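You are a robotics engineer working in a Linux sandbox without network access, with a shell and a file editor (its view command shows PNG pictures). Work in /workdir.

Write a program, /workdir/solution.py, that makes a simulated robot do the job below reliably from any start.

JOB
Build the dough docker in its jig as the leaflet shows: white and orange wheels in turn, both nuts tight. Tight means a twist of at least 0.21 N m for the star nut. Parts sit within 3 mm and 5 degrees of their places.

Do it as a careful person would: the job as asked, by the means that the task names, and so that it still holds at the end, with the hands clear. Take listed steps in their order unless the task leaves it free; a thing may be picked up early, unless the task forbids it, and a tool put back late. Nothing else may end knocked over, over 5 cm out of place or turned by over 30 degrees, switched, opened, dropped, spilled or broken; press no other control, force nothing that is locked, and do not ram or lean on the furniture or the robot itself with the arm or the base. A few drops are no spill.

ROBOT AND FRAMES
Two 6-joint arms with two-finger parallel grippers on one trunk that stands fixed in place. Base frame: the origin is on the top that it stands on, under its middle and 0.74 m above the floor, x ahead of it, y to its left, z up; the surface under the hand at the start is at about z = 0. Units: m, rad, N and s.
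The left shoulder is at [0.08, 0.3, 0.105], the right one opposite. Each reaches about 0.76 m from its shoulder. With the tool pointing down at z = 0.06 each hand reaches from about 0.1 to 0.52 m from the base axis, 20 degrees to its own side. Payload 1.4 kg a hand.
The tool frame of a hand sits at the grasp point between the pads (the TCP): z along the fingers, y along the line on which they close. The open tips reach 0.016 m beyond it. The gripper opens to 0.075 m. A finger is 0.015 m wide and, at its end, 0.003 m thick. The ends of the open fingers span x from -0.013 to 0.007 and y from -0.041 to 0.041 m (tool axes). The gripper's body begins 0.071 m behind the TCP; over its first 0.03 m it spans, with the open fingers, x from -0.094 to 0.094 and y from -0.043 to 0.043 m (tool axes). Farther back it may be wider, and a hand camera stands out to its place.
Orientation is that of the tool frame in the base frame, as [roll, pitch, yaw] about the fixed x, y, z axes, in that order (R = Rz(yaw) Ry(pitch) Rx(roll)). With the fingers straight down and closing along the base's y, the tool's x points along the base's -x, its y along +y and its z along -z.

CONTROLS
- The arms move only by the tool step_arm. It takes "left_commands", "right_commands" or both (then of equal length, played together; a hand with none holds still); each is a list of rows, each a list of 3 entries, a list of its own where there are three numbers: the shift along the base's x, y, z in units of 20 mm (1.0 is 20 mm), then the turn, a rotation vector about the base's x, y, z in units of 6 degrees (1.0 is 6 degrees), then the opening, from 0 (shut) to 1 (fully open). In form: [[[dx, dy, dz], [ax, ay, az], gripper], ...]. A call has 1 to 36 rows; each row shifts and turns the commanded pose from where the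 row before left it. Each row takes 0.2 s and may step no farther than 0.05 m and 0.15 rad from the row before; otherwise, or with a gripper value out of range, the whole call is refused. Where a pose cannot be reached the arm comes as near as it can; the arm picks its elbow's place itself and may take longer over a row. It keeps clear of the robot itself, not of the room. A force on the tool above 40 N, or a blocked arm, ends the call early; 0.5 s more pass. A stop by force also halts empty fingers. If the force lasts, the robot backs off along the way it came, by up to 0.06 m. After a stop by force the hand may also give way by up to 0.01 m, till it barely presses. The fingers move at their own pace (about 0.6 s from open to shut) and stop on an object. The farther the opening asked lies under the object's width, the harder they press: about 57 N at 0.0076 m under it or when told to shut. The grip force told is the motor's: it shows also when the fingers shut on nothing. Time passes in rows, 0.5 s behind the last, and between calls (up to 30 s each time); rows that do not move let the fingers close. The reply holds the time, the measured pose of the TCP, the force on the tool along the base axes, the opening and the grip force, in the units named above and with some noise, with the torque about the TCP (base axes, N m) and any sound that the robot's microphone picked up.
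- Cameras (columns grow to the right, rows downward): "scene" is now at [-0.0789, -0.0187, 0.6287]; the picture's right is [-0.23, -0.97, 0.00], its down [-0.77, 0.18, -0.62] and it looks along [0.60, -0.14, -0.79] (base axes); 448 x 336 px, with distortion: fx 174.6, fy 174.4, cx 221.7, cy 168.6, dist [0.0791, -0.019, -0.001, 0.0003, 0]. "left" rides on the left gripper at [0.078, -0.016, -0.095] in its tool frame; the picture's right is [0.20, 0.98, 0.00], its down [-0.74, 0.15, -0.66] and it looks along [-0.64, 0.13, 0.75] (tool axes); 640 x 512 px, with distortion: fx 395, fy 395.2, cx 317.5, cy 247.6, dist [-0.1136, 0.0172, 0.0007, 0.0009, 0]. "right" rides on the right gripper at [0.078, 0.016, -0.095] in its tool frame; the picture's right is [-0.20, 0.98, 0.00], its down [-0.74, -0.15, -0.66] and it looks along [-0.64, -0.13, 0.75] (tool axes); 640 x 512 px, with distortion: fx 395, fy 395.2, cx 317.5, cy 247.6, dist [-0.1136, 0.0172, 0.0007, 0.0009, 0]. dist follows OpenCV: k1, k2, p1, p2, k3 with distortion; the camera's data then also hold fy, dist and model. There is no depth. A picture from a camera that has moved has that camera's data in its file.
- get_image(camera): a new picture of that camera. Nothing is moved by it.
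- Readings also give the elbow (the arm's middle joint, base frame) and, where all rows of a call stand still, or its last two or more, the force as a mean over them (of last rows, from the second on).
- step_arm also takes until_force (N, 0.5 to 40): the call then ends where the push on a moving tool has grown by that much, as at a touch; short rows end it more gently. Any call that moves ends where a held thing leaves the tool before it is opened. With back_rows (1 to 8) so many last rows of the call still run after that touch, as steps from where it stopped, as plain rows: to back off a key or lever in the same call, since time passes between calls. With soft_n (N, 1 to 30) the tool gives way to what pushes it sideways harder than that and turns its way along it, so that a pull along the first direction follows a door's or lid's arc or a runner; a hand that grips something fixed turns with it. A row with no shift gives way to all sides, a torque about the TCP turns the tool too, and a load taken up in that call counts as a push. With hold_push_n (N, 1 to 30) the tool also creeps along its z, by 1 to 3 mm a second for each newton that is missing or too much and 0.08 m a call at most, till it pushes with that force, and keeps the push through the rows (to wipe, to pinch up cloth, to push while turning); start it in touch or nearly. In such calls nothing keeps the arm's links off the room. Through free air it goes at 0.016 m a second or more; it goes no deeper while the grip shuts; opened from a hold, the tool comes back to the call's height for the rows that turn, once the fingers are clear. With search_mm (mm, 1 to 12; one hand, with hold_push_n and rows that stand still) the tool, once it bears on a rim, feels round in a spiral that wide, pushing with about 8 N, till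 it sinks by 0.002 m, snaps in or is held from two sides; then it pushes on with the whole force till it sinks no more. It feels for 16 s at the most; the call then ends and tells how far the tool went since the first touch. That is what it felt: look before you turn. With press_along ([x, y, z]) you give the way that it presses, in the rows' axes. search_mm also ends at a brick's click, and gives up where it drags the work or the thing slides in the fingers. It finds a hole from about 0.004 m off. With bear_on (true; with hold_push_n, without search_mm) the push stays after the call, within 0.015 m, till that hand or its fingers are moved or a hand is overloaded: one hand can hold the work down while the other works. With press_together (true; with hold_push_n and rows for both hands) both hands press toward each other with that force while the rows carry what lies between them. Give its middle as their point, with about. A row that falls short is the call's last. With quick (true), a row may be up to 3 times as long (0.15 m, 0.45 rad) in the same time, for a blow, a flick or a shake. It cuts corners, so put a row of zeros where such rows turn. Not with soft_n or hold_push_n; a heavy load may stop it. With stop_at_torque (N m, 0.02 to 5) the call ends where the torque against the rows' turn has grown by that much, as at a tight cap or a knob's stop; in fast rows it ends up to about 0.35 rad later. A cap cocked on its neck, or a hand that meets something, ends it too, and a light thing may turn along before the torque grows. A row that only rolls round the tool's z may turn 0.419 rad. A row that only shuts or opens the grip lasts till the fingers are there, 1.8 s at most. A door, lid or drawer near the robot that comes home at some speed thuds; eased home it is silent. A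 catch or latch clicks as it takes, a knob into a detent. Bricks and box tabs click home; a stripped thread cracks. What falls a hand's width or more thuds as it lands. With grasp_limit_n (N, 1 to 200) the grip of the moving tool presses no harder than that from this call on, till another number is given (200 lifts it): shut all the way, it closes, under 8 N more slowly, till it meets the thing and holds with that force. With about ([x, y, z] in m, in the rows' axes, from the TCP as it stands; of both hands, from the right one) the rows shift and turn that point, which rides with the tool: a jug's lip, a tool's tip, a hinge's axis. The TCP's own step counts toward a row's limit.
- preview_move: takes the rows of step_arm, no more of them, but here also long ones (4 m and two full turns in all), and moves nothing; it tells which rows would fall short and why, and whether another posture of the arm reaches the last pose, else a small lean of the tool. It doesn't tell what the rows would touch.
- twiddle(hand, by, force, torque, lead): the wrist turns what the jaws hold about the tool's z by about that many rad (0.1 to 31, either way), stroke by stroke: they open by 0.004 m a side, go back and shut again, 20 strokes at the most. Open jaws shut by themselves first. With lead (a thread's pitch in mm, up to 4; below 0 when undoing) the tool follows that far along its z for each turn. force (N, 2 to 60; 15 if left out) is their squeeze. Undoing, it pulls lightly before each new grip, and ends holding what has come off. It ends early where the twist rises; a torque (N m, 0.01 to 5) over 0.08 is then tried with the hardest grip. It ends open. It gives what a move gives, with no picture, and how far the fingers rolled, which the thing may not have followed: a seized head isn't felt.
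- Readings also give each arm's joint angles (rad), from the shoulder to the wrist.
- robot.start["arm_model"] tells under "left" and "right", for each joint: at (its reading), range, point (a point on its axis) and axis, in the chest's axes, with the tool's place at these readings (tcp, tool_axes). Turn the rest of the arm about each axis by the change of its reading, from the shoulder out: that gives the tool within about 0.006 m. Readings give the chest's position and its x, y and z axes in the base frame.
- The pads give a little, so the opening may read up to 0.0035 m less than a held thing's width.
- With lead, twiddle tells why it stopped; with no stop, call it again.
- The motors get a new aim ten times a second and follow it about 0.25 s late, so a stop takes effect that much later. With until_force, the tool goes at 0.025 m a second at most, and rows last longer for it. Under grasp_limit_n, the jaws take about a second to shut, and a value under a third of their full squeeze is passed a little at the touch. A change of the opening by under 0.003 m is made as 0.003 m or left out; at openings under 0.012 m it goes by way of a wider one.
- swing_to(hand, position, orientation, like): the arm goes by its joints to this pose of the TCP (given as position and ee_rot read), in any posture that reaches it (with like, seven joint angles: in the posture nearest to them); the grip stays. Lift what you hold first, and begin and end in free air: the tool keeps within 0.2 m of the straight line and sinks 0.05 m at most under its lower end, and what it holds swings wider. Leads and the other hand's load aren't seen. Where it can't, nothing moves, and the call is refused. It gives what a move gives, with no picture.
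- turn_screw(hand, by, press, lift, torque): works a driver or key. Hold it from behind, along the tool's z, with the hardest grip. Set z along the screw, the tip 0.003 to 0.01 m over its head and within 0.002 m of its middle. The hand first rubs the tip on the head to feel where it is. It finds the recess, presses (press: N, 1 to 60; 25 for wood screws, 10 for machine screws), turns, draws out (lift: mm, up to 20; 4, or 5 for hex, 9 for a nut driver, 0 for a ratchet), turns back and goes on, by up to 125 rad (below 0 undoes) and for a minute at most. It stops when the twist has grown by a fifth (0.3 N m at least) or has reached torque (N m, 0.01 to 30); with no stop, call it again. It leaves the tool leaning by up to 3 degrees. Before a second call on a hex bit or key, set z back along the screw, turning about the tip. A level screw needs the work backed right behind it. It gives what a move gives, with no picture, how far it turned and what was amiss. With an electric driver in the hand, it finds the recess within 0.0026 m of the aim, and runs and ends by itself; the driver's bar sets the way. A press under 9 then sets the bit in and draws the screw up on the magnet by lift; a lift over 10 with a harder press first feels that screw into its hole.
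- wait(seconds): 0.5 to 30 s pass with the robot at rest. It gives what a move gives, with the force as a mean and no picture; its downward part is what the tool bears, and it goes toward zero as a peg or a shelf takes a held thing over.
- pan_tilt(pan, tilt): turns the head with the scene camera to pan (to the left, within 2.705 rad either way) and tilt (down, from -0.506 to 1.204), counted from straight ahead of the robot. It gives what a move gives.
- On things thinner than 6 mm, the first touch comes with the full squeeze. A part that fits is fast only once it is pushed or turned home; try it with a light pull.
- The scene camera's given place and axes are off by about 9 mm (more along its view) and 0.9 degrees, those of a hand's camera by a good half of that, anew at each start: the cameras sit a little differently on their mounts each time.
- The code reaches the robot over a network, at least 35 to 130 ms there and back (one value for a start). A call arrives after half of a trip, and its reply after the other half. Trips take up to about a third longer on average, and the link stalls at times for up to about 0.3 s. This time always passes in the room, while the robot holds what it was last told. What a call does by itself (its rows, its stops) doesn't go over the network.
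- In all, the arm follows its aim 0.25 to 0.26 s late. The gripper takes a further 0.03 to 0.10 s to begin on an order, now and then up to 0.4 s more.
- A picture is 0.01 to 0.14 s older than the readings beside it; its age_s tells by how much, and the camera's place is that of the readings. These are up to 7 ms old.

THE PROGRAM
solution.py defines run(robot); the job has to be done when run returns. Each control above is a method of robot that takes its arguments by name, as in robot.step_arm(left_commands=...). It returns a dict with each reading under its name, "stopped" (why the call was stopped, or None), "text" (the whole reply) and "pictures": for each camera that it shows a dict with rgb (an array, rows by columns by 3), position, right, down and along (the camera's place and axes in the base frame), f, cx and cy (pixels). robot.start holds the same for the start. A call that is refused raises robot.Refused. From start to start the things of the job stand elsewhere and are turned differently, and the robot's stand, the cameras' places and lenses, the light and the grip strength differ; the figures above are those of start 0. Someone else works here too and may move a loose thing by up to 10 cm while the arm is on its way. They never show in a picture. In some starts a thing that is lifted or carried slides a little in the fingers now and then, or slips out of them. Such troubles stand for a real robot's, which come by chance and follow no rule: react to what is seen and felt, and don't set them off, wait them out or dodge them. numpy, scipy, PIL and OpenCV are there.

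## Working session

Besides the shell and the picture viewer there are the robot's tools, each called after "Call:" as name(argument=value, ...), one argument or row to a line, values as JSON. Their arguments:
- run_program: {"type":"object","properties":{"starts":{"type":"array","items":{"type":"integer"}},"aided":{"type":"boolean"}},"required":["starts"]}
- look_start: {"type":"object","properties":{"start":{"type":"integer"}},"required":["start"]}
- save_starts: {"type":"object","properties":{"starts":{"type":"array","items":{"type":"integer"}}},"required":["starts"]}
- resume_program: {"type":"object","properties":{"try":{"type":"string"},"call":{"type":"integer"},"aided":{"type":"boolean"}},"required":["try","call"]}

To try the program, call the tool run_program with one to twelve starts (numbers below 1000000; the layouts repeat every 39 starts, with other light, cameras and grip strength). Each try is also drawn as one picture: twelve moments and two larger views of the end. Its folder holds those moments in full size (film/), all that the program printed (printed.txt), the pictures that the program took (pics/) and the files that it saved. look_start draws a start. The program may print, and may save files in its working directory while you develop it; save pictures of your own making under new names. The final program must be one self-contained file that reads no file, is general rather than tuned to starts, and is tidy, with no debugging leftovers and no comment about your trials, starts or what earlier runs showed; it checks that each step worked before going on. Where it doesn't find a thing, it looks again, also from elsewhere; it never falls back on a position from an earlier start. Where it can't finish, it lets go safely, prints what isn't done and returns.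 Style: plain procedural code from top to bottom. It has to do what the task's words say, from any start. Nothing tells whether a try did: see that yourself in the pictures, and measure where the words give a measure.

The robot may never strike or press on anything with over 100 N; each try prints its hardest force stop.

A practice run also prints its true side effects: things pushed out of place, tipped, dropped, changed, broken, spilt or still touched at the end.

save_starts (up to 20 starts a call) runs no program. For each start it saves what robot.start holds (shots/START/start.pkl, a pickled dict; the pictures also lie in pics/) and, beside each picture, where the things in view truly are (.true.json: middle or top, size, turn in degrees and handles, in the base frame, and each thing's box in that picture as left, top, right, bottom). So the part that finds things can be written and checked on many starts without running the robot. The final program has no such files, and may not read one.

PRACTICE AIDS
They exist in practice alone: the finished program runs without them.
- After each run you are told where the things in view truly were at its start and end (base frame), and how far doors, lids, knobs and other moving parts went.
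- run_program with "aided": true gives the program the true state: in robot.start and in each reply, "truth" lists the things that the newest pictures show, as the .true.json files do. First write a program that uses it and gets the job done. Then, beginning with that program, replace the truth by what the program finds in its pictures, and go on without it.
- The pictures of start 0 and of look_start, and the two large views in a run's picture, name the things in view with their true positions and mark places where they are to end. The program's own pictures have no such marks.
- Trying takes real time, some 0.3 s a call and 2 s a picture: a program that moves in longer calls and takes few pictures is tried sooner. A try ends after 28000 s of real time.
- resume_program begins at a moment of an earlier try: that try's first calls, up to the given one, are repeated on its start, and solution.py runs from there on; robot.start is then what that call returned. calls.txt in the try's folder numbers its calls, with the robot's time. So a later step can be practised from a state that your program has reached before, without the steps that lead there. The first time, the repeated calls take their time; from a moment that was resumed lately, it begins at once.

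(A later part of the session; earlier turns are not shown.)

```bash
cd /workdir; cat src/j_seat.py src/k_nut.py src/l_run.py
```

```text
# ---------------------------------------------------------------- putting parts in their places

BOLT_TIP = 0.15 * Z
NUT_CATCHES = 0.0077  # how far over its seat a nut sinks onto the thread


def seat_bolt(robot, hand, seat):
    """Leans the bolt so that a corner of its head dips into the pocket, slides that corner home and rights the bolt."""
    bolt, pocket = ARM[hand]["held"], seat
    corner = square(0, 0, np.sqrt(2))

    def leaning(shift, height, lean):
        return carrying(hand, pocket @ pose(shift * corner + height * Z, rotmat(lean * DEG * np.cross(Z, corner))))

    def head():
        return difference(pocket, held_pose(hand))[:3]

    margin, room = columns(hand, leaning(0, 0, 9), [[0, 0.016]], 0.008, [bolt])
    corner = corner[strain(margin.min(1), room.min(1)).argmin()]
    print("corner", apply(bolt["in hand"], corner) - bolt["in hand"][:3, 3], margin.min(1), room.min(1) * 1000)  # DEV
    for start in (-0.0035, -0.005, -0.002, -0.0035, -0.0065):
        slide(robot, hand, leaning(start, 0.016, 8), 0.004, free=True)
        view = look(robot, hand)
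        if not locate_in_hand(view):
            return False
        spread = np.diag([0.001] * 3 + [0.004] * 3)
        jig = refine(view, SHAPES["jig"], WORLD["jig"], WORLD["jig"], spread, in_the_way(view, ["jig"]), 5)
        if jig and jig["score"] > 0.6:
            pocket = pose(apply(jig["pose"] @ inverse(WORLD["jig"]), seat[:3, 3]), seat[:3, :3])
        print("pocket", jig and jig["score"], mm(seat, pocket))  # DEV
        point = bolt["in hand"][:3, 3]
        settle(robot, hand, leaning(start, 0.0115, 8), point, (0.7, 0.7, 1), 3)
        print("  over", head() * 1000, corner)  # DEV
        slide(robot, hand, leaning(start, 0.0075, 8), 0.002)
        print("  touch", head() * 1000, feel(hand))  # DEV
        for push in (0.8, 1.4, 2.0, 2.8):
            if head()[2] < 0.005 or head() @ corner > 0.004 or not holding(hand):
                break
            way = pocket[:3, :3] @ (0.005 * corner - head() * [1, 1, 0])
            press(robot, hand, leaning(0.001, head()[2] - 0.0005, 8), point, push * way / np.linalg.norm(way) - 2 * Z)
            print("  pushed", push, head() * 1000, feel(hand))  # DEV
        if not holding(hand):
            return False
        if head()[2] < 0.0065:
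            press(robot, hand, leaning(0, 0, 0), point, -2 * Z)
            print("bolt in", mm(pocket, held_pose(hand)), feel(hand))  # DEV
            if head()[2] < 0.003 and np.linalg.norm(head()[:2]) < 0.004:
                return holding(hand)
        lift(robot, hand, 0.014 - head()[2])
    return False


def sight_line(view, bolt, radius):
    """A list of the camera's place and the direction in which it sees a bolt's tip; empty if it does not."""
    fit, eye = fit_thread(view, bolt, radius), view["camera"][:3, 3]
    ray = fit and apply(fit["pose"], BOLT_TIP) - eye
    return [(eye, ray / np.linalg.norm(ray))] if fit else []


def meeting_point(lines, guess, spread):
    """The point nearest to lines of sight and to a guess, which is good to `spread` along x, y and z."""
    normal, pull = np.diag(np.array(spread) ** -2.0), np.zeros(3)
    for eye, ray in lines:
        across = (np.eye(3) - np.outer(ray, ray)) / 0.0004 ** 2
        normal, pull = normal + across, pull + across @ (eye - guess)
    return guess + np.linalg.solve(normal, pull)


def tip_of(bolt):
    return apply(bolt["pose"], BOLT_TIP)


def set_tip(bolt, tip):
    """Leans a bolt in its pocket so that its tip is at this point."""
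    lean = rotmat(np.cross(Z, tip - bolt["seat"][:3, 3]) / BOLT_TIP[2])
    bolt["pose"] = pose(tip - lean @ BOLT_TIP, lean)


def bolts_for(kind, seat):
    """The seated bolts that pass through a part at this seat, the near one first."""
    bolts = [bolt for bolt in seated("bolt") if gap(bolt["seat"], seat) < (0.035 if kind == "side arm" else 0.015)]
    return sorted(bolts, key=lambda bolt: bolt["seat"][0, 3])


def over(seat, bolt, tip, height, pitch=0.0):
    """The pose of a part that has the hole for this bolt at a height over a tip, and its far end raised by `pitch`."""
    hole = (bolt["seat"][:3, 3] - seat[:3, 3]) * [1, 1, 0]
    return pose(tip + height * Z, rotmat(-pitch * DEG * WORLD["jig"][:3, 1])) @ pose(-hole, seat[:3, :3])


def sight_tips(robot, hand, seat, bolts, spread):
    """Finds the bolts' tips anew, from just over them or, if the held part hides one, from beside them."""
    lines, heading_axes = [[] for _ in bolts], turn(Z, azimuth_of(tool_pose(hand)))
    back = -0.025 * (ARM[hand]["held"]["kind"] == "handle")
    for offset in ((0, 0), (back, 0.028), (back, -0.028), (back + 0.02, 0.04), (back + 0.02, -0.04)):
        place = tip_of(bolts[0]) + heading_axes[:, :2] @ offset
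        slide(robot, hand, carrying(hand, over(seat, bolts[0], place, 0.015)), 0.005, free=True)
        view = look(robot, hand)
        if not locate_in_hand(view):
            return False
        lines = [own or sight_line(view, bolt, 0.008) for bolt, own in zip(bolts, lines)]
        if all(lines):
            break
    print("tips", offset, [len(own) for own in lines], 1000 * np.array([meeting_point(own, tip_of(bolt), spread) - tip_of(bolt) for own, bolt in zip(lines, bolts)]).ravel())  # DEV
    for bolt, own in zip(bolts, lines):
        set_tip(bolt, meeting_point(own, tip_of(bolt), spread))
    return all(lines)


def peck(robot, hand, seat, bolt, aim, pitches):
    """Lowers one hole of the held part gently onto a bolt's tip and stands the bolt upright. True if the tip is in.

    A bolt leans over at the least push and the part cannot slide on it, so nothing but the aim finds the hole.
    """
    hole = apply(inverse(seat), bolt["seat"][:3, 3]) * [1, 1, 0]
    point, tip = apply(ARM[hand]["held"]["in hand"], hole), tip_of(bolt) + aim
    home = apply(bolt["seat"], BOLT_TIP)

    def at(place, height, pitch):
        return carrying(hand, over(seat, bolt, place, height, pitch))

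    def depth():
        return tip[2] - apply(tool_pose(hand), point)[2]

    slide(robot, hand, at(tip, 0.004, pitches[0]), 0.004, free=True)
    settle(robot, hand, at(tip, 0.003, pitches[0]), point, (0.6, 0.6, 1.2), 6)
    print("over", (apply(tool_pose(hand), point) - tip) * 1000, aim * 1000, aim_error(robot, hand, bolt, hole))  # DEV
    slide(robot, hand, at(tip, -0.0015, pitches[1]), 0.002)
    sink(robot, hand, point, 0.0045)
    print("pecked", (apply(tool_pose(hand), point) - tip) * 1000, feel(hand))  # DEV
    if np.linalg.norm((tip - home)[:2]) > 0.004:
        tip[:2] = home[:2]
        press(robot, hand, at(tip, -depth(), pitches[1]), point, -0.7 * Z)
        set_tip(bolt, tip - aim)
    if 0.002 < depth() < 0.005:
        slide(robot, hand, at(tip, -depth() - 0.001, pitches[1]), 0.002)
        sink(robot, hand, point, 0.003)
        print("entered", (apply(tool_pose(hand), point) - tip) * 1000, feel(hand))  # DEV
    if depth() > (0.0035 if ARM[hand]["held"]["kind"] == "nut" else 0.005):
        return True
    set_tip(bolt, [*tip_of(bolt)[:2], np.clip(tip[2] - depth() + 0.0005, BOLT_TOP - 0.005, BOLT_TOP + 0.005)])
    return False


def take_down(robot, hand, seat, drop):
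    """Takes the held part down its bolts to `drop` above its seat. Where it sticks, it is drawn back and rocked."""
    rocks = [(0, 0, 4), (0, 0, -4)] * (ARM[hand]["held"]["kind"] == "handle") + [(2, 0, 0), (-2, 0, 0), (0, 2, 0), (0, -2, 0)]
    lean = np.eye(4)
    while holding(hand):
        goal = max(held_pose(hand)[2, 3] - seat[2, 3] - 0.018, drop)
        slide(robot, hand, carrying(hand, raised(seat, goal) @ lean), 0.005)
        height = held_pose(hand)[2, 3] - seat[2, 3]
        if height > goal + 0.006:
            print("stuck", mm(seat, held_pose(hand)), feel(hand))  # DEV
            if not rocks:
                return False
            lean = pose(rotation=rotmat(np.multiply(rocks.pop(0), DEG)))
            slide(robot, hand, carrying(hand, raised(seat, height + 0.004) @ lean), 0.005)
        elif goal == drop:
            print("down", mm(seat, held_pose(hand)), drop, feel(hand))  # DEV
            return True
    return False


def thread_on(robot, hand, seat, drop):
    """Sets a part on the tips of its bolts, the near one first, and takes it down them.

    The camera tells least about the distance to a tip. A miss tells the tip's height, and with it that distance;
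    after further misses the aim is varied.
    """
    kind = ARM[hand]["held"]["kind"]
    bolts = bolts_for(kind, seat)
    aims = [[(0, 0), (0, 0), (2, 0), (-2, 0), (0, 2), (0, -2), (4, 0), (-4, 0)] for _ in bolts]
    pitches, spread = [(9, 9), (9, 4)] if len(bolts) == 2 else [(0, 0)], (0.001, 0.001, 0.001)
    while all(aims) and sight_tips(robot, hand, seat, bolts, spread):
        for bolt, own, pitch in zip(bolts, aims, pitches):
            if not peck(robot, hand, seat, bolt, turn(Z, azimuth_of(tool_pose(hand)))[:, :2] @ own[0] / 1000, pitch):
                own.pop(0)
                break
        else:
            if kind == "nut" or take_down(robot, hand, seat, drop):
                return holding(hand)
            aims = [own[1:] for own in aims]
        if not holding(hand):
            return False
        lowest = apply(held_pose(hand), SHAPES[kind]["skin"])[:, 2].min()
        lift(robot, hand, BOLT_TOP + 0.01 - lowest)
        spread = (0.002, 0.002, 0.0005)
    return False


def mount_part(robot, hand, seat):
    """Carries the held part to its seat. True if it has let go of it there."""
    thing, choice = ARM[hand]["held"], choose_turn(hand, seat)
    if choice is None:
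        return False
    kind, (seat, drop) = thing["kind"], choice
    if not travel(robot, hand, backward(hand, carrying(hand, raised(seat, entry_height(kind, seat) + 0.016)))):
        return False
    placed = holding(hand) and (seat_bolt(robot, hand, seat) if kind == "bolt" else thread_on(robot, hand, seat, drop))
    if placed:
        let_go(robot, hand, raised(seat, NUT_CATCHES * (kind == "nut")), BOLT_TOP)
    return placed


def views_of_stack(robot, hand, points, count):
    """Yields pictures of these points from different sides."""
    options, rays = postures_seeing(hand, points, 0.17, 0.27, 0.02), []
    if len(options):
        lines = points.mean(0) - (forward(hand, options) @ mount(hand))[:, :3, 3]
        lines /= np.linalg.norm(lines, axis=1)[:, None]
    for _ in range(count * (len(options) > 0)):
        alike = np.max([np.abs(lines[:, 2] + 0.7)] + [np.abs(lines @ ray) for ray in rays], axis=0)
        best = (alike + 0.08 * np.linalg.norm(options - joints(hand), axis=1)).argmin()
        rays.append(lines[best])
        if travel(robot, hand, options[best]):
            yield look(robot, hand)


def find_tip(views, bolt):
    """Looks for the tip of a bolt that may lean far over in its pocket. True if two views agree on it."""
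    home = apply(bolt["seat"], BOLT_TIP)
    for radius in (0.008, 0.025):
        set_tip(bolt, home)
        lines = [line for view in views for line in sight_line(view, bolt, radius)]
        for pair in combinations(lines, 2):
            tip = meeting_point(pair, home, (0.02, 0.02, 0.003))
            near = [(eye, ray) for eye, ray in lines if np.linalg.norm(np.cross(tip - eye, ray)) < 0.002]
            if len(near) > 1 and abs(tip[2] - home[2]) < 0.004 and np.linalg.norm(tip - home) < 0.03:
                doubt = 0.001 if np.linalg.norm(tip - home) < 0.003 else 0.008
                set_tip(bolt, meeting_point(near, home, (doubt, doubt, 0.002)))
                print("tip", len(views), radius, len(near), (tip_of(bolt) - home) * 1000)  # DEV
                return True
    return False


def find_seated(view, thing, seat):
    """Whether a part is seen at its seat, or on its bolts' lean just beside it."""
    kind = thing["kind"]
    yaws = np.array(LOOKS[kind][2] if kind in ("wheel", "nut") else (-3, 0, 3)) * DEG
    fit = fit_near(view, kind, thing["colour"], thing["pose"], 0.008, yaws, standing(0.002, 0.03), in_the_way(view, [thing]))
    print("inspect", kind, fit and (round(float(fit["score"]), 2), mm(seat, fit["pose"])))  # DEV
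    if fit and (np.abs(fit["pose"][:3, 3] - seat[:3, 3]) < [0.01, 0.01, 0.005]).all():
        thing["pose"] = fit["pose"]
        return True
    return False


def inspect(robot, hand, looks, thing=None, seat=None):
    """Finds where the bolts' tips are and tells whether a part is seen at this pose."""
    tips = [apply(bolt["seat"], BOLT_TIP) for bolt in seated("bolt")]
    unseen = [bolt for bolt in seated("bolt") if all(gap(nut["seat"], bolt["seat"]) > 0.01 for nut in seated("nut"))]
    seen, views = thing is None or thing["kind"] == "bolt", []
    middle = np.mean(tips, 0) - 0.01 * Z if seen else seat[:3, 3] + 0.015 * Z
    if not seen:
        thing["pose"] = spun(seat, (heading(thing["pose"]) - heading(seat)) * (thing["kind"] in ("wheel", "nut")))
    for view in views_of_stack(robot, hand, np.vstack(tips + [middle + box((-0.025, 0.025), (-0.025, 0.025), [0])]), looks):
        views.append(view)
        seen = seen or find_seated(view, thing, seat)
        unseen = [bolt for bolt in unseen if not find_tip(views, bolt)]
        if seen and not unseen:
            break
    return seen and not any(thing is bolt for bolt in unseen)


# ---------------------------------------------------------------- tightening the nuts
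# The wrist cannot point straight down at this height, so the tilted hand swings round the bolt.

STROKE, PITCH = 120 * DEG, 0.00125
TIGHT = 0.37  # N m over the wrist's own friction


def plan_strokes(nut):
    """The hand, its pose on the nut and the azimuth from which a stroke goes best."""
    azimuths, options = np.arange(36) * 10 * DEG, []
    for hand in WORLD["hands"]:
        for hold in holds_of([0], (22, 18, 26, 30), GRIPS["nut"]["spots"])[0]:
            tools = pose(nut["seat"][:3, 3], turn(Z, azimuths)) @ hold
            margin, room = columns(hand, tools, np.array([[0, NUT_CATCHES, 0.035]]), opening("nut"), [nut])
            cost = strain(margin.min(1), np.minimum(room.min(1) + 0.005, 0.008))
            cost = np.max([np.roll(cost, i) for i in range(13)], axis=0)
            options.append((cost.min() + 0.02 * len(options), hand, hold, azimuths[cost.argmin()]))
    return min(options, key=lambda option: option[0])


def swing(robot, hand, hold, start, end, centre, sink=0.0):
    """Swings the hand round the vertical through a point. It gives the twist that is then felt, clockwise."""
    share = np.linspace(0, 1, int(abs(end - start) / 0.14) + 2)[1:]
    poses = pose(centre - np.outer(share, sink * Z), turn(Z, start + share * (end - start)))
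    follow(robot, hand, backward(hand, poses @ hold))
    return ARM[hand]["reply"][hand + "_moment"][2]


def tighten(robot, nut, height):
    """Runs a nut down from this height over its seat with a grip that slips, then twists it tight with a firm one."""
    cost, hand, hold, first = plan_strokes(nut)
    centre, last = nut["seat"][:3, 3] + height * Z, first - STROKE
    print("strokes", cost, hand, first / DEG, np.arcsin(hold[2, 0]) / -DEG)  # DEV
    if not np.isfinite(cost):
        return False
    set_grip(robot, hand, 0.044)
    start = pose(centre, turn(Z, first)) @ hold
    if not travel(robot, hand, backward(hand, raised(start, 0.035 - height))) or not slide(robot, hand, start):
        return False
    stops = np.linspace(first, last, 5)
    friction = np.mean([swing(robot, hand, hold, a, b, centre) for a, b in zip(stops, stops[1:])])
    azimuth, flat, stiff, tight = last, heading(nut["pose"]) + 30 * DEG, height == 0, False
    for _ in range(40):
        if stiff:
            nut["pose"][:3, 3] = centre
            fit = fit_near(look(robot, hand), "nut", "black", nut["pose"], 0.005, np.arange(0, 60, 10) * DEG,
                           standing(0.002, 0.02), [])
            print("nut", fit and (fit["score"], mm(nut["seat"], fit["pose"])))  # DEV
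            flat = heading(fit["pose"]) + 30 * DEG if fit else flat
        aligned = first - (first - flat + 1e-6) % (60 * DEG)
        reset_command(robot, hand)
        swing(robot, hand, hold, azimuth, aligned, centre)
        if set_grip(robot, hand, 0, 200 if stiff else 14) < 0.02:
            break
        if stiff:
            for azimuth in np.arange(aligned, last, -4 * DEG)[1:]:
                twist = swing(robot, hand, hold, azimuth + 4 * DEG, azimuth, centre) - friction
                print("  firm %.0f %.2f" % (azimuth / DEG, twist), ARM[hand]["width"])  # DEV
                tight = twist > TIGHT
                if tight:
                    break
        else:
            azimuth, twist = last, swing(robot, hand, hold, aligned, last, centre, 0.0015) - friction
            print("stroke %.2f" % twist, "%.2f" % friction, ARM[hand]["width"], ARM[hand]["reply"][hand + "_finger_force"])  # DEV
        set_grip(robot, hand, 0.044)
        if tight:
            break
        centre[2] = max(centre[2] - PITCH * (aligned - azimuth) / (2 * np.pi), nut["seat"][2, 3])
        flat, stiff = azimuth, twist > 0.12
    set_grip(robot, hand, 0.044)
    lift(robot, hand, 0.035)
    return tight and inspect(robot, hand, 6, nut, nut["seat"])


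# ---------------------------------------------------------------- the job

AWKWARD = 15  # a flat part that costs more than this to take is first moved aside


def put_back(robot):
    """Returns what the hands hold to where it came from. True if they are empty then."""
    return all([not holding(hand) or put_down(robot, hand, ARM[hand]["held"]["pose"]) for hand in HANDS])


def clear_way(robot):
    """Moves aside the parts that would be hard to take once the docker stands in the jig."""
    for kind, colour in KINDS:
        for thing in loose(kind, colour):
            if put_back(robot) and cost_beside_stack(thing) > AWKWARD:
                move_aside(robot, thing)
    put_back(robot)


def confirm(robot, hand, thing, seat, height):
    """Whether a part rests at a height over its seat. If it is not seen there, nor on the table, it looks once more."""
    thing["seat"] = seat
    if inspect(robot, hand, 4, thing, raised(seat, height)):
        return True
    del thing["seat"]
    if not look_around(robot, 0.0):
        WORLD["things"] = [other for other in WORLD["things"] if other is not thing] + [thing]
        thing["seat"] = seat
        if inspect(robot, hand, 8, thing, raised(seat, height)):
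            return True
        del thing["seat"]
    return False


def fasten(robot, hand, nut, height):
    """Tightens a nut, trying again while it is seen on its bolt. One that has come off counts as loose."""
    for _ in range(3):
        if tighten(robot, nut, height):
            return True
        height = NUT_CATCHES / 2
        if not confirm(robot, hand, nut, nut["seat"], height):
            break
    return False


def add_part(robot, step, attempt):
    """Takes a part, puts it in its seat and looks whether it is there."""
    kind, colour, seat = *step[:2], seat_of(step)
    for may_move in (True, False):
        options = [(*choose_grip(thing, seat, attempt), thing) for thing in loose(kind, colour)]
        cost, hand, hold, thing = min(options, key=lambda option: option[0], default=(np.inf, None, None, None))
        if not may_move or cost < 2 * AWKWARD or thing is None or "slot" in thing:
            break
        if not move_aside(robot, thing) and not put_back(robot):
            return False
    print("STEP", kind, colour, attempt, "cost %.1f" % cost, hand, hand and (azimuth_of(hold) // DEG, np.arcsin(np.linalg.norm(hold[:2, 2])) // DEG))  # DEV
    if not np.isfinite(cost):
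        return False
    if take(robot, hand, thing, hold) or "slot" in thing:
        for _ in range(3 if "slot" in thing else 1):
            if holding(hand) and mount_part(robot, hand, seat):
                return confirm(robot, hand, thing, seat, NUT_CATCHES * (kind == "nut"))
    return False


def part_in(step):
    """The part that sits where a step puts one, if there is one."""
    return next((thing for thing in seated(step[0]) if np.allclose(thing["seat"], seat_of(step))), None)


def do_step(robot, step):
    """Does one step of the leaflet. After a mishap it finds all things anew and tries again."""
    hand = min(WORLD["hands"], key=lambda hand: gap(pose(BASE[hand]), WORLD["jig"]))
    for attempt in range(6):
        checkpoint(STEPS.index(step))  # DEV
        height = NUT_CATCHES * (part_in(step) is None)
        if (part_in(step) or add_part(robot, step, attempt)) and (step[0] != "nut" or fasten(robot, hand, part_in(step), height)):
            return True
        if not put_back(robot):
            return False
        look_around(robot, 0.06 * (attempt % 3 - 1))
        if len(seated("bolt")) == 2:
            inspect(robot, hand, 5)
    return False


def build(robot, steps):
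    """Does steps in their order and strikes them off the list."""
    while steps and do_step(robot, steps[0]):
        steps.pop(0)


def withdraw(robot):
    """Sets down what a hand still holds, as low as it gets, and takes the hands clear."""
    put_back(robot)
    for hand in WORLD["hands"]:
        if holding(hand):
            path = straight_line(hand, raised(tool_pose(hand), -tool_pose(hand)[2, 3]), 0.004)
            path = path[np.cumprod(joint_margin(hand, path) > 0) > 0]
            room = rooms(hand, np.vstack([joints(hand), path]), ARM[hand]["width"], load=load_of(hand), floor=0).min(0)
            follow(robot, hand, np.vstack([joints(hand), path[np.cumprod(room[1:] > 0) > 0]]))
            let_go(robot, hand, held_pose(hand), LOW_THINGS)
        park(robot, hand)


def run(robot):
    # The first nut is twisted once more at the end, as the second one may have eased it.
    steps = STEPS + STEPS[-2:-1]
    try:
        if survey(robot):
            vs_truth(); show_cal()  # DEV
            clear_way(robot)
            build(robot, steps)
        else:
            print("The jig was not found.")
    except robot.Refused as refusal:
        print("The robot refused a move:", refusal)
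    try:
        withdraw(robot)
    except robot.Refused as refusal:
        print("The robot refused to take its hands clear:", refusal)
    if steps:
        print("Not done:", ", ".join(f"{colour or 'long'} {kind}" for kind, colour, _, _ in steps))
    else:
        print("The docker is built and both nuts are tight.")
    say("left", len(steps))  # DEV
```

```bash
cd /workdir; cat dev/h.py dev/x_quick.py dev/ld.py dev/lg.sh
```

```text
# ======== dev harness
import pickle,time,traceback,builtins,sys,os
np.set_printoptions(precision=2,suppress=True,linewidth=200)
DEV={'calls':0,'truth':{},'pics':[],'t':0.,'out':open('log.txt','w'),'stops':0}
def print(*a,**k): builtins.print('[%d %.0fs]'%(DEV['calls'],DEV['t']),*a,file=DEV['out'],flush=True,**k)
say=builtins.print
class Proxy:
    def __init__(s,r): s.r=r; s.start=r.start; s.Refused=r.Refused
    def __getattr__(s,n):
        def call(**k):
            DEV['calls']+=1
            r=getattr(s.r,n)(**k)
            DEV['t']=r.get('time_s',DEV['t']); DEV['last']=r
            if r.get('truth'): DEV['truth']=r['truth']
            for line in r['text'].split('\n'):
                if any(w in line.lower() for w in('sound','heard','thud','click','slip','left the','crack')): print('!!',line[:200])
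            if r.get('stopped'): print('!! stopped',r['stopped'])
            return r
        return call
_make_view=make_view
def make_view(hand,picture):
    v=_make_view(hand,picture); v['fits']=[]
    d=dict(call=DEV['calls'],hand=hand,slack=v['slack'],width=v['width'],truth=DEV['truth'],errors=ERRORS[hand].copy(),tag=DEV.get('tag',''))
    os.makedirs('p',exist_ok=True); pickle.dump(dict(d,pic=dict(picture)),open('p/%04d.pkl'%DEV['calls'],'wb')); DEV['pics'].append(dict(d,fits=v['fits'])); return v
_refine=refine
def refine(view,model,*a,**k):
    f=_refine(view,model,*a,**k)
    if f and 'fits' in view: view['fits'].append([np.float32(x) for x in f['debug'][:4]]); del view['fits'][:-12]
    return f
def light(v): return {k:x for k,x in v.items() if k not in('colours','rgb','fits')}
def checkpoint(extra=None):
    arm={h:{k:(x if k!='reply' else {a:b for a,b in x.items() if a!='pictures'}) for k,x in dict(a,errors=ERRORS[h]).items()} for h,a in ARM.items()}
    WORLD["rack"]=IN_RACK; pickle.dump((arm,WORLD,[light(v) for v in VIEWS],DEV['calls'],extra),open('ck_%d.pkl'%DEV['calls'],'wb')); print('checkpoint')
def restore(path):
    arm,w,vs,DEV['calls'],extra=pickle.load(open(path,'rb'))
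    for h in HANDS: ARM[h].clear(); ARM[h].update(arm[h]); ARM[h].setdefault('tones',[ARM[h].get('table')]*5); e=ARM[h].pop('errors'); ERRORS[h][:]=0; ERRORS[h][:len(e)]=e
    WORLD.update(w); IN_RACK[:]=w.get("rack",[]); VIEWS[:]=vs; return extra
def dump():
    for p in DEV['pics']:
        s=1.5; im=cv2.resize(np.asarray(pickle.load(open('p/%04d.pkl'%p['call'],'rb'))['pic']['rgb']),None,fx=s,fy=s,interpolation=cv2.INTER_CUBIC)
        for f in p.pop('fits')[-12:]:
            if f is None: continue
            for u,n,d,c in zip(*f):
                x,y=((u+0.5)*s-0.5).round().astype(int)
                if 0<=x<im.shape[1] and 0<=y<im.shape[0]: im[y,x]=(0,255,0) if abs(d)<0.7 and c>0.4 else (255,0,0) if c>0.4 else (255,255,0)
        im=np.ascontiguousarray(im[::-1,::-1,::-1]); cv2.putText(im,'%d %s %s'%(p['call'],p['hand'][0],p['tag']),(5,im.shape[0]-8),0,0.8,(255,255,255),2)
        cv2.imwrite('v_%04d.jpg'%p['call'],im,[1,93,cv2.IMWRITE_JPEG_SAMPLING_FACTOR,cv2.IMWRITE_JPEG_SAMPLING_FACTOR_444])
def mm(t,o): return difference(t,o)*np.r_[[1000]*3,[1/DEG]*3]
def show_cal():
    sd=np.sqrt(np.diag(np.linalg.inv(WORLD['normal'])))
    for i,h in enumerate(HANDS):
        e=ERRORS[h]; s=sd[30*i:30*i+30].reshape(5,6); print(h,'off',e[0]/DEG,s[0]/DEG,'flex',e[1]/DEG,'bl',e[2]/DEG,'mount',e[3,:3]*1000,s[3,:3]*1000,e[3,3:]/DEG,'foot',e[4,:3]*1000,e[4,3:5]/DEG)
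    print('jig',WORLD['jig'][:2,3]*1000,heading(WORLD['jig'])/DEG,np.array([s['surprise'] for v in VIEWS for s in v['sightings'] if s['of jig']]).round())
def vs_truth():
    T={}
    for p in DEV['pics']:
        for t in p['truth'] or []: T[tuple(t['centre'])]=t
    if not T: return
    C=np.array(list(T))
    for k in WORLD['things']:
        c=apply(k['pose'],SHAPES[k['kind']]['middle']); i=np.linalg.norm(C-c,axis=1).argmin(); print('   ',k['kind'],k['colour'],C[i]*1000,(c-C[i])*1000)
job=run
def main(robot): job(robot)
def run(robot):
    t=time.time()
    try: main(Proxy(robot))
    except Exception: e=traceback.format_exc(); print(e); say(e[-600:])
    checkpoint(); dump(); say('calls',DEV['calls'],'sim %.0f real %.0f cpu %.0f'%(DEV['t'],time.time()-t,time.process_time()),'MB',__import__('resource').getrusage(0).ru_maxrss//1024)
LAGS=[]
_play=play
def play(robot,hand,commands):
    m0=ARM[hand]['motors'].copy(); ok=_play(robot,hand,commands)
    if ok: LAGS.append((DEV['calls'],hand,m0,np.array(commands),backward(hand,read_pose(ARM[hand]['reply'],hand),as_read=True),np.r_[ARM[hand]['reply'][hand+'_contact_force'],ARM[hand]['reply'][hand+'_moment']]))
    return ok
_dump=dump
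def dump(): _dump(); pickle.dump(LAGS,open('lags.pkl','wb'))
def truth(name): return [(np.array(t['centre'])*1000,t['yaw'],t['tilt']) for t in DEV['truth'] or [] if name in t['name']]
def things(kind): return [t for t in WORLD['things'] if t['kind']==kind]
def feel(h): r=ARM[h]['reply']; return np.r_[r[h+'_contact_force'],r[h+'_moment']]
def aim_error(robot,h,bolt,hole):
    if not robot.start.get('truth') and not DEV['truth']: return ''
    look(robot,h); p=held_pose(h); k=ARM[h]['held']['kind']; c=apply(p,SHAPES[k]['middle'])
    T=[t for t in DEV['truth'] or [] if k in t['name']]; B=[t for t in DEV['truth'] or [] if 'long bolt' in t['name']]
    if not T or not B: return 'no truth'
    t=min(T,key=lambda t:np.linalg.norm(t['centre']-c)); off=(c-apply(p,hole))[:2]
    B=min(B,key=lambda t:np.linalg.norm(t['centre'][:2]-bolt['seat'][:2,3]))
    e=(np.array(t['centre'][:2])-off-B['centre'][:2])@turn(Z,azimuth_of(tool_pose(h)))[:2,:2]
    return 'true %.1f %.1f z %.1f lean %d'%(*e*1000,(t['centre'][2]-c[2])*1000,B['tilt'])
def tighten(robot,nut,height): return True
_travel=travel
def travel(robot,hand,goal):
    ok=_travel(robot,hand,goal)
    if not ok: print('NO ROUTE',hand,joints(hand),goal,traceback.extract_stack()[-2].name)
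    return ok
_look_around=look_around
def look_around(robot,shift):
    print('look around'); checkpoint(); r=_look_around(robot,shift); print('  found',len(WORLD['things'])); return r
import sys,pickle,time,glob
for f in sorted(glob.glob('/workdir/src/*.py')): exec(compile(open(f).read(),f,'exec'))
np.set_printoptions(precision=2,suppress=True,linewidth=200)
def views(run):
    V=[]
    for h in HANDS: ARM[h].pop('table',None); ERRORS[h][:]=0
    for l in pickle.load(open(f'/workdir/runs/{run}/log.pkl','rb')):
        a=ARM[l['hand']]; a['slack']=l['slack']; a['width']=l['width']; v=make_view(l['hand'],l['pic']); v['log']=l; V.append(v)
    return V
def pic(run,call):
    p=pickle.load(open(f'/workdir/runs/{run}/p/%04d.pkl'%call,'rb')); h=p['hand']; a=ARM[h]; a['slack']=p['slack']; a['width']=p['width']; ERRORS[h][:]=p['errors']
    v=make_view(h,p['pic']); v['log']=p; return v
def calls_with_pics(run,a=0,b=99999): return [n for n in sorted(int(f[-8:-4]) for f in glob.glob(f'/workdir/runs/{run}/p/*.pkl')) if a<=n<=b]
def wr(n,im): cv2.imwrite(n,np.ascontiguousarray(im[:,:,::-1]))
def grid(ims,c):
    ims=list(ims)
    while len(ims)%c: ims.append(np.zeros_like(ims[0]))
    return np.vstack([np.hstack(ims[i:i+c]) for i in range(0,len(ims),c)])
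def overlay(rgb,fits,s=2):
    im=cv2.resize(rgb,None,fx=s,fy=s,interpolation=cv2.INTER_CUBIC)
    for f in fits:
        for u,n,d,c,e in zip(*f['debug']):
            p=tuple(((u+0.5)*s-0.5).round().astype(int)); cv2.circle(im,p,int(s>2),(0,255,0) if abs(d)<0.7 and c>0.4 else (255,0,0) if c>0.4 else (255,255,0),-1) if s>2 else cv2.rectangle(im,p,(p[0]+1,p[1]+1),(0,255,0) if abs(d)<0.7 and c>0.4 else (255,0,0) if c>0.4 else (255,255,0),-1)
    return im
PAL=np.array([(200,200,120),(255,255,255),(255,120,0),(0,60,255),(0,0,0),(120,50,50),(180,130,40)],np.uint8)
def plot(series,W=320,H=260,title='',xl=None,yl=None):
    """series: list of (x,y,rgb)"""
    im=np.full((H,W,3),255,np.uint8); xs=np.concatenate([np.atleast_1d(s[0]) for s in series]); ys=np.concatenate([np.atleast_1d(s[1]) for s in series])
    xl=xl or (np.nanmin(xs),np.nanmax(xs)+1e-9); yl=yl or (np.nanmin(ys),np.nanmax(ys)+1e-9)
    P=lambda x,y:(int(35+(x-xl[0])/(xl[1]-xl[0])*(W-45)),int(H-20-(y-yl[0])/(yl[1]-yl[0])*(H-35)))
    for k,l in enumerate((xl,yl)):
        st=10**np.floor(np.log10((l[1]-l[0])/3)); st*=min((1,2,5,10),key=lambda m:abs((l[1]-l[0])/st/m-5))
        for t in np.arange(np.ceil(l[0]/st),l[1]/st+1e-9)*st:
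            a,b=(P(t,yl[0]),P(t,yl[1])) if k==0 else (P(xl[0],t),P(xl[1],t)); cv2.line(im,a,b,(215,215,215)); cv2.putText(im,'%g'%round(t,6),(a[0]-8,H-5) if k==0 else (1,a[1]+4),0,0.36,(0,0,0))
    for x,y,c in series:
        for a,b in zip(np.atleast_1d(x),np.atleast_1d(y)):
            if np.isfinite(a+b): cv2.circle(im,P(a,b),2,c,-1)
    cv2.putText(im,title,(40,11),0,0.42,(0,0,0)); return im
def load_run(run,ck,keep=lambda p:True):
    arm,w,vs,_,_=pickle.load(open(f'/workdir/runs/{run}/ck_{ck}.pkl','rb')); WORLD.update(w); VIEWS[:]=vs; V=[]
    for h in HANDS: ARM[h].clear(); ARM[h].update(arm[h]); e=ARM[h].pop('errors'); ERRORS[h][:]=0; ERRORS[h][:len(e)]=e
    for p in pickle.load(open(f'/workdir/runs/{run}/log.pkl','rb')):
        if keep(p):
            a=ARM[p['hand']]; a['slack']=p['slack']; a['width']=p['width']; v=make_view(p['hand'],p['pic']); v['log']=p; V.append(v)
    return V
def mm(t,o): return difference(t,o)*np.r_[[1000]*3,[1/DEG]*3]
def show_cal():
    sd=np.sqrt(np.diag(np.linalg.inv(WORLD['normal'])))
    for i,h in enumerate(HANDS):
        if not ERRORS[h].any(): continue
        e=ERRORS[h]; s=sd[30*i:30*i+30].reshape(5,6); print(h,'off',e[0]/DEG,s[0]/DEG,'flex',e[1]/DEG,'bl',e[2]/DEG,'mount',e[3,:3]*1000,s[3,:3]*1000,e[3,3:]/DEG,'foot',e[4,:3]*1000,e[4,3:5]/DEG)
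    print('jig',WORLD['jig'][:2,3]*1000,heading(WORLD['jig'])/DEG,np.array([s.get('surprise',-1) for v in VIEWS for s in v['sightings'] if s['of jig']]).round())
def load_ck(run,ck):
    arm,w,vs,_,x=pickle.load(open(f'/workdir/runs/{run}/ck_{ck}.pkl','rb')); WORLD.update(w); VIEWS[:]=vs
    for h in HANDS: ARM[h].clear(); ARM[h].update(arm[h]); ARM[h].setdefault('tones',[ARM[h].get('table')]*5); ERRORS[h][:]=ARM[h].pop('errors')
    return x
#!/bin/bash
# lg.sh run [from to]: compact log
cd /workdir; awk -v a=${2:-0} -v b=${3:-99999} '{n=substr($1,2)+0; if(n>=a&&n<=b)print}' runs/$1/log.txt | grep -v -e '\]     ' -e ' off \[' -e checkpoint -e '\] lean' | sed -e 's/np.float..(//g; s/array(//g; s/  */ /g; s/\[ /[/g; s/ \]/]/g; s/\([0-9]\.[0-9][0-9]\)[0-9]*/\1/g; s/ [0-9]*s\]/]/' | cut -c1-${W:-150}
```

```bash
cd /workdir; grep -l "0.1352" dev/t8*.py; cat dev/t88.py | head -50; cat dev/t89.py; cat dev/boltpics.py; cat dev/t56.py; cat dev/t82.py
```

```text
import pickle,numpy as np
D=pickle.load(open('/tmp/rings.pkl','rb')); z=np.arange(0.09,0.15,0.00025); last=None; M=[]
for run,call,t in D:
    g=t[...,2]; r=np.abs(g[4:]-g[:-4]).mean(1); zz=z[2:-2]
    # the best split into a smooth stretch and a rough one as long as the thread
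    e=np.minimum(r,0.08); n=44; sc=np.array([e[i:i+n].mean()+e[i:i+4].mean()*.3-2*e[max(i-n,0):i-1].mean() for i in range(12,len(e)-n)]); i=sc.argmax()+12
    j=i+r[i:i+7].argmax(); M.append((r[:i-3].max(),r[j],np.median(r[:i-3])))
    if run!=last: print('\n'+run[:3]+run[-3:],end=' '); last=run
    print('%5.1f'%(135.2-zz[j]*1000),end=' ')
M=np.array(M); print(); print(np.percentile(M,[0,2,10,50,90,98,100],axis=0).round(3))
exec(open('/workdir/dev/ld.py').read())
cases=[('029_start57',368,224,296),('029_start60',353,281,353),('029_start73',784,710,784),('028_start57',None,169,245),('028_start69',None,0,0)]
ims=[]
for run,ck,a,b in cases[:4]:
    cks=sorted(int(f.split('_')[-1][:-4]) for f in glob.glob(f'runs/{run}/ck_*.pkl')); load_ck(run,ck or min(c for c in cks if c>a+60))
    for h in HANDS: ARM[h]['held']=None
    V=[pic(run,c) for c in calls_with_pics(run,a,b)]; t0=time.time(); print(run,len(V),[(t['kind'],t['pose'][:2,3]) for t in WORLD['things'] if t['kind']=='bolt'])
    w=find_fallen(V,'bolt',None); T={tuple(t['centre']):t for v in V for t in v['log']['truth'] or [] if t['name']=='long bolt'}
    print('  ->',w is not None and apply(w,SHAPES['bolt']['middle'])*1000,[(t['centre'],t['tilt']) for t in T.values()],WORLD['jig'][:2,3]*1000,'%.0fs'%(time.time()-t0))
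    if w is None: continue
    V.sort(key=lambda v:-unhidden(v,SHAPES['bolt'],w,SHAPES['bolt']['skin'],in_the_way(v)).sum())
    for v in V[:4]:
        im=cv2.resize(np.asarray(v['rgb']),None,fx=1.5,fy=1.5); e=visible_edges(v,SHAPES['bolt'],w,[]); px=(to_pixels(v,apply(w,e[:,:3]))+.5)*1.5-.5
        for p in px.round().astype(int): cv2.circle(im,tuple(p),1,(255,0,0),-1)
        u,x=((px.min(0)+px.max(0))/2).astype(int); ims.append(np.pad(im,((150,150),(150,150),(0,0)))[x:x+300,u:u+300])
wr('/tmp/m.png',grid(ims,4))
exec(open('/workdir/dev/ld.py').read())
import re,builtins
def boltpics(run):
    """(call, nominal in-hand pose, list of later calls) for each held bolt"""
    out=[]; cur=None
    for l in open(f'runs/{run}/log.txt'):
        m=re.match(r'\[(\d+) \d+s\] (.*)',l)
        if not m: continue
        if m[2].startswith('STEP') or m[2].startswith('move aside'):
            cur=None
            if m[2].startswith('STEP bolt') and 'inf' not in m[2]:
                n=re.findall(r'float64\((-?[\d.]+)\)',m[2]); cur=dict(az=float(n[0]),tilt=float(n[1]),calls=[]); out.append(cur)
        elif cur and m[2].startswith('in hand'): cur['calls'].append(int(m[1]))
    for c in out: c['nominal']=inverse(holds_of([round(c['az']/15)*15],[c['tilt']+(c['tilt'] in(15,9,19))],[(0,.086)])[0][0])
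    return [c for c in out if c['calls']]
def first_ck(run): return min(int(f.split('_')[-1][:-4]) for f in glob.glob(f'runs/{run}/ck_*.pkl'))
exec(open('/workdir/dev/ld.py').read())
L=pickle.load(open('dev/layouts.pkl','rb')); RACK0=list(IN_RACK)
def setup(s):
    l=L[s]; WORLD['jig']=l['jig'].copy(); y=l['jig'][1,3]; y=min((-.07,.03,.33,.43),key=lambda v:abs(v-y)); y=-.07 if s in(16,22) else y; WORLD['jig'][:2,3]=.3735,y; T=WORLD['things']; T.clear(); WORLD['wall'][:]=0.7
    WORLD['wall'][int((y+1-.2)*100):int((y+1+.2)*100)]=max(l['leaf']['centre'][0]-.09,max([t['centre'][0]+.03 for t in l['things'] if t['name'] in('side arm','pin wheel','star nut') and abs(t['centre'][1]-y)<.22])) if l['leaf'] else .545
    WORLD['hands']=[h for h in HANDS if np.linalg.norm(WORLD['jig'][:3,3]-BASE[h])<.6]
    for h in HANDS: ARM[h]['motors']=PARKED[h]; ARM[h]['width']=.04; ARM[h]['held']=None
    B=sorted([t for t in l['things'] if t['name']=='long bolt'],key=lambda t:t['centre'][0]); R=pose([*B[0]['centre'][:2],0],turn(Z,(B[0]['yaw']+90)*DEG))@pose([.06,0,0])
    T.append(dict(kind='rack',colour='wood',pose=R)); T+=[dict(x,pose=R@x['slot']) for x in RACK0]
    for t in l['things']:
        k={'side arm':'side arm','pin wheel':'wheel','star nut':'nut'}.get(t['name'])
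        if k: T.append(dict(kind=k,colour=None,pose=pose([*t['centre'][:2],0],turn(Z,t['yaw']*DEG))))
    WORLD['places']=[w[:3,3] for _,w in placed_things()]; WORLD['bare']=area_between(WORLD['places']+[BASE[h] for h in WORLD['hands']],5)
tilt=lambda H:np.arcsin(H[2,0])/-DEG
def aside(t):
    c2,h2,hold2=choose_any_grip(t); p=t['pose'][:2,3].copy()
    if not np.isfinite(c2): return '[%s NOGRIP %.2f %.2f]'%(t['kind'][0],*p)
    sp=choose_spot(h2,t,hold2)
    if sp is not None: t['pose']=sp
    return '[%s%s%.0f/%.0f%s]'%(t['kind'][0],h2[0].upper(),tilt(hold2),c2,'' if sp is not None else 'NOSPOT')
if __name__=='__main__':
  for s in map(int,sys.argv[1:]):
    setup(s); out=[]; t0=time.time()
    for t in WORLD['things'][4:]:
        if cost_beside_stack(t)>AWKWARD: out.append(aside(t))
    for kind,col,x,z in STEPS:
        seat=WORLD['jig']@pose([x,0,z]); c=[t for t in WORLD['things'] if t['kind']==kind and 'seat' not in t]
        if not c: WORLD['things'].append(dict(kind=kind,pose=seat,seat=seat)); out.append('-'); continue
        cost,h,hold,t=min([(*choose_grip(t,seat),t) for t in c[:2]],key=lambda o:o[0]); pre=''
        if cost>2*AWKWARD and 'slot' not in t: pre=aside(t); cost,h,hold=choose_grip(t,seat)
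        if np.isfinite(cost):
            t['in hand']=inverse(hold); ARM[h]['held']=t; r=choose_turn(h,seat); ARM[h]['held']=None
            out.append(pre+'%s%s%.0f/%.0f'%(kind[0],h[0].upper(),tilt(hold),cost)+('d%.0f'%(r[1]*1000) if r[1] else ''))
        else: out.append(pre+'%s!!!(%.2f %.2f %.0f)'%(kind[0],*t['pose'][:2,3],heading(t['pose'])/DEG))
        t['pose']=seat; t['seat']=seat
    print(s,'%.2f'%WORLD['jig'][1,3],' '.join(out),'%.0fs'%(time.time()-t0),flush=True)
exec(open('/workdir/dev/ld.py').read())
import re,builtins
def print(*a): OUT.append(a)
solids=(box((-7, 7), (-7, 7), (0, 8)), lathe((4, 8), (4, 135.2), sides=16),lathe((3.9, 135.2), (3.9, 149), (3, 150), sides=16))
def variant(sp,top):
    m=shape(*solids,spacing=sp); e=shape(solids[0],spacing=top)['edges']; e=e[e[:,2]>0.0079]; o=m['edges']; m['edges']=np.vstack([o,e]); return m
M={'new':SHAPES['bolt']}
data=[]
for run in sys.argv[1:]:
    cks=sorted(int(f.split('_')[-1][:-4]) for f in glob.glob(f'runs/{run}/ck_*.pkl'))
    tips=[int(m[1]) for l in open(f'runs/{run}/log.txt') if (m:=re.match(r'\[(\d+) \d+s\] in hand',l))]
    for a,b in zip(cks,cks[1:]):
        load_ck(run,a); old=[t['seat'] for t in WORLD['things'] if 'seat' in t]
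        load_ck(run,b); new=[t for t in WORLD['things'] if 'seat' in t and not any(np.allclose(t['seat'],o) for o in old)]
        if len(new)==1 and new[0]['kind']=='bolt':
            part=new[0]; g=part['as gripped']; line=f'{run[-2:]} {b:4d}'
            for k in M:
                SHAPES['bolt']=M[k]; part['as gripped']=part['in hand']=g; P=[]; S=[]
                for c in [c for c in tips if a<c<=b][:2]:
                    OUT=[]; v=pic(run,c)
                    for hh in HANDS: ARM[hh]['held']=None
                    ARM[v['hand']]['held']=part; locate_in_hand(v); P.append(apply(inverse(g),part['in hand'][:3,3])*1000); S.append(OUT[0][0].split()[-2:] if len(OUT)>1 else OUT[0][0].split()[-1:])
                line+=f" | {' '.join('/'.join(s) for s in S):20s} {str(P[0].round(1)):16s} d {np.linalg.norm(P[1]-P[0]):.1f}"
            builtins.print(line)
```

View /tmp/m.png

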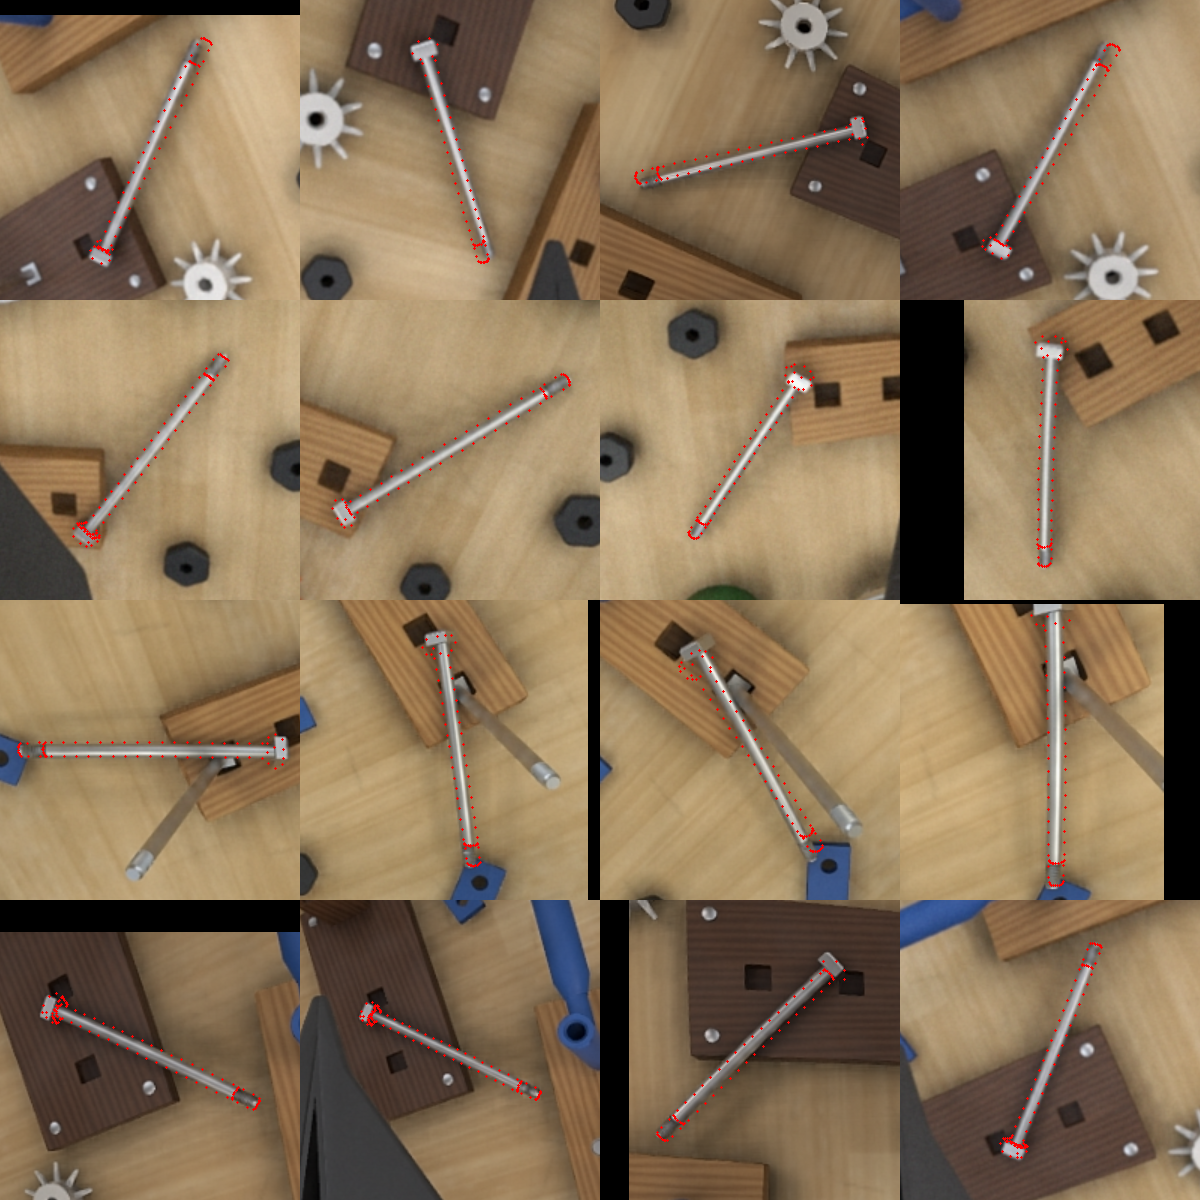

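```bash
cd /workdir; grep -l "rings.pkl" dev/t8*.py; cat dev/t87.py; cat dev/t86.py | head -30
```

```text
dev/t87.py
dev/t88.py
exec(open('/workdir/dev/boltpics.py').read())
D=[]
for run in [r.split('/')[-1] for r in sorted(glob.glob('runs/02[689]_*'))]:
    try: load_ck(run,first_ck(run))
    except Exception as e: continue
    for c in boltpics(run):
        for call in c['calls'][:3]:
            v=pic(run,call); W=v['tool']@c['nominal']; z=np.arange(0.09,0.15,0.00025)
            eye=apply(inverse(W),v['camera'][:3,3]); a=np.arctan2(eye[1],eye[0])+np.linspace(-.5,.5,9)
            pts=z[:,None,None]*Z+0.004*np.c_[np.cos(a),np.sin(a),0*a]; px=to_pixels(v,apply(W,pts.reshape(-1,3))).reshape(len(z),-1,2).astype(np.float32)
            D.append((run[-11:],call,cv2.remap(tones_of(v),px,None,cv2.INTER_LINEAR)))
pickle.dump(D,open('/tmp/rings.pkl','wb'))
exec(open('/workdir/dev/ld.py').read())
# crops round fallen bolts in the last sweeps
cases=[('029_start57',[.244,-.003,.015],224,368),('029_start60',[.306,-.266,.018],281,353),('029_start73',[.256,-.196,.027],700,784),('028_start57',None,169,330),('028_start69',None,0,9999)]
ims=[]
for run,c,a,b in cases[:3]:
    n=0
    for call in calls_with_pics(run,a,b):
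        v=pic(run,call); px=to_pixels(v,np.array([c]))
        if in_picture(px,90)[0] and n<5:
            u,w=px[0].astype(int); im=np.pad(np.asarray(v['rgb']),((100,100),(100,100),(0,0)))[w-30:w+230,u-30:u+230][::-1,::-1].copy(); im=cv2.resize(im,None,fx=1.15,fy=1.15); cv2.putText(im,'%d %s'%(call,v['hand'][0]),(3,15),0,.5,(255,255,0),1); ims.append(im); n+=1
    while len(ims)%5: ims.append(0*ims[0])
wr('/tmp/m.png',grid(ims,5))
```

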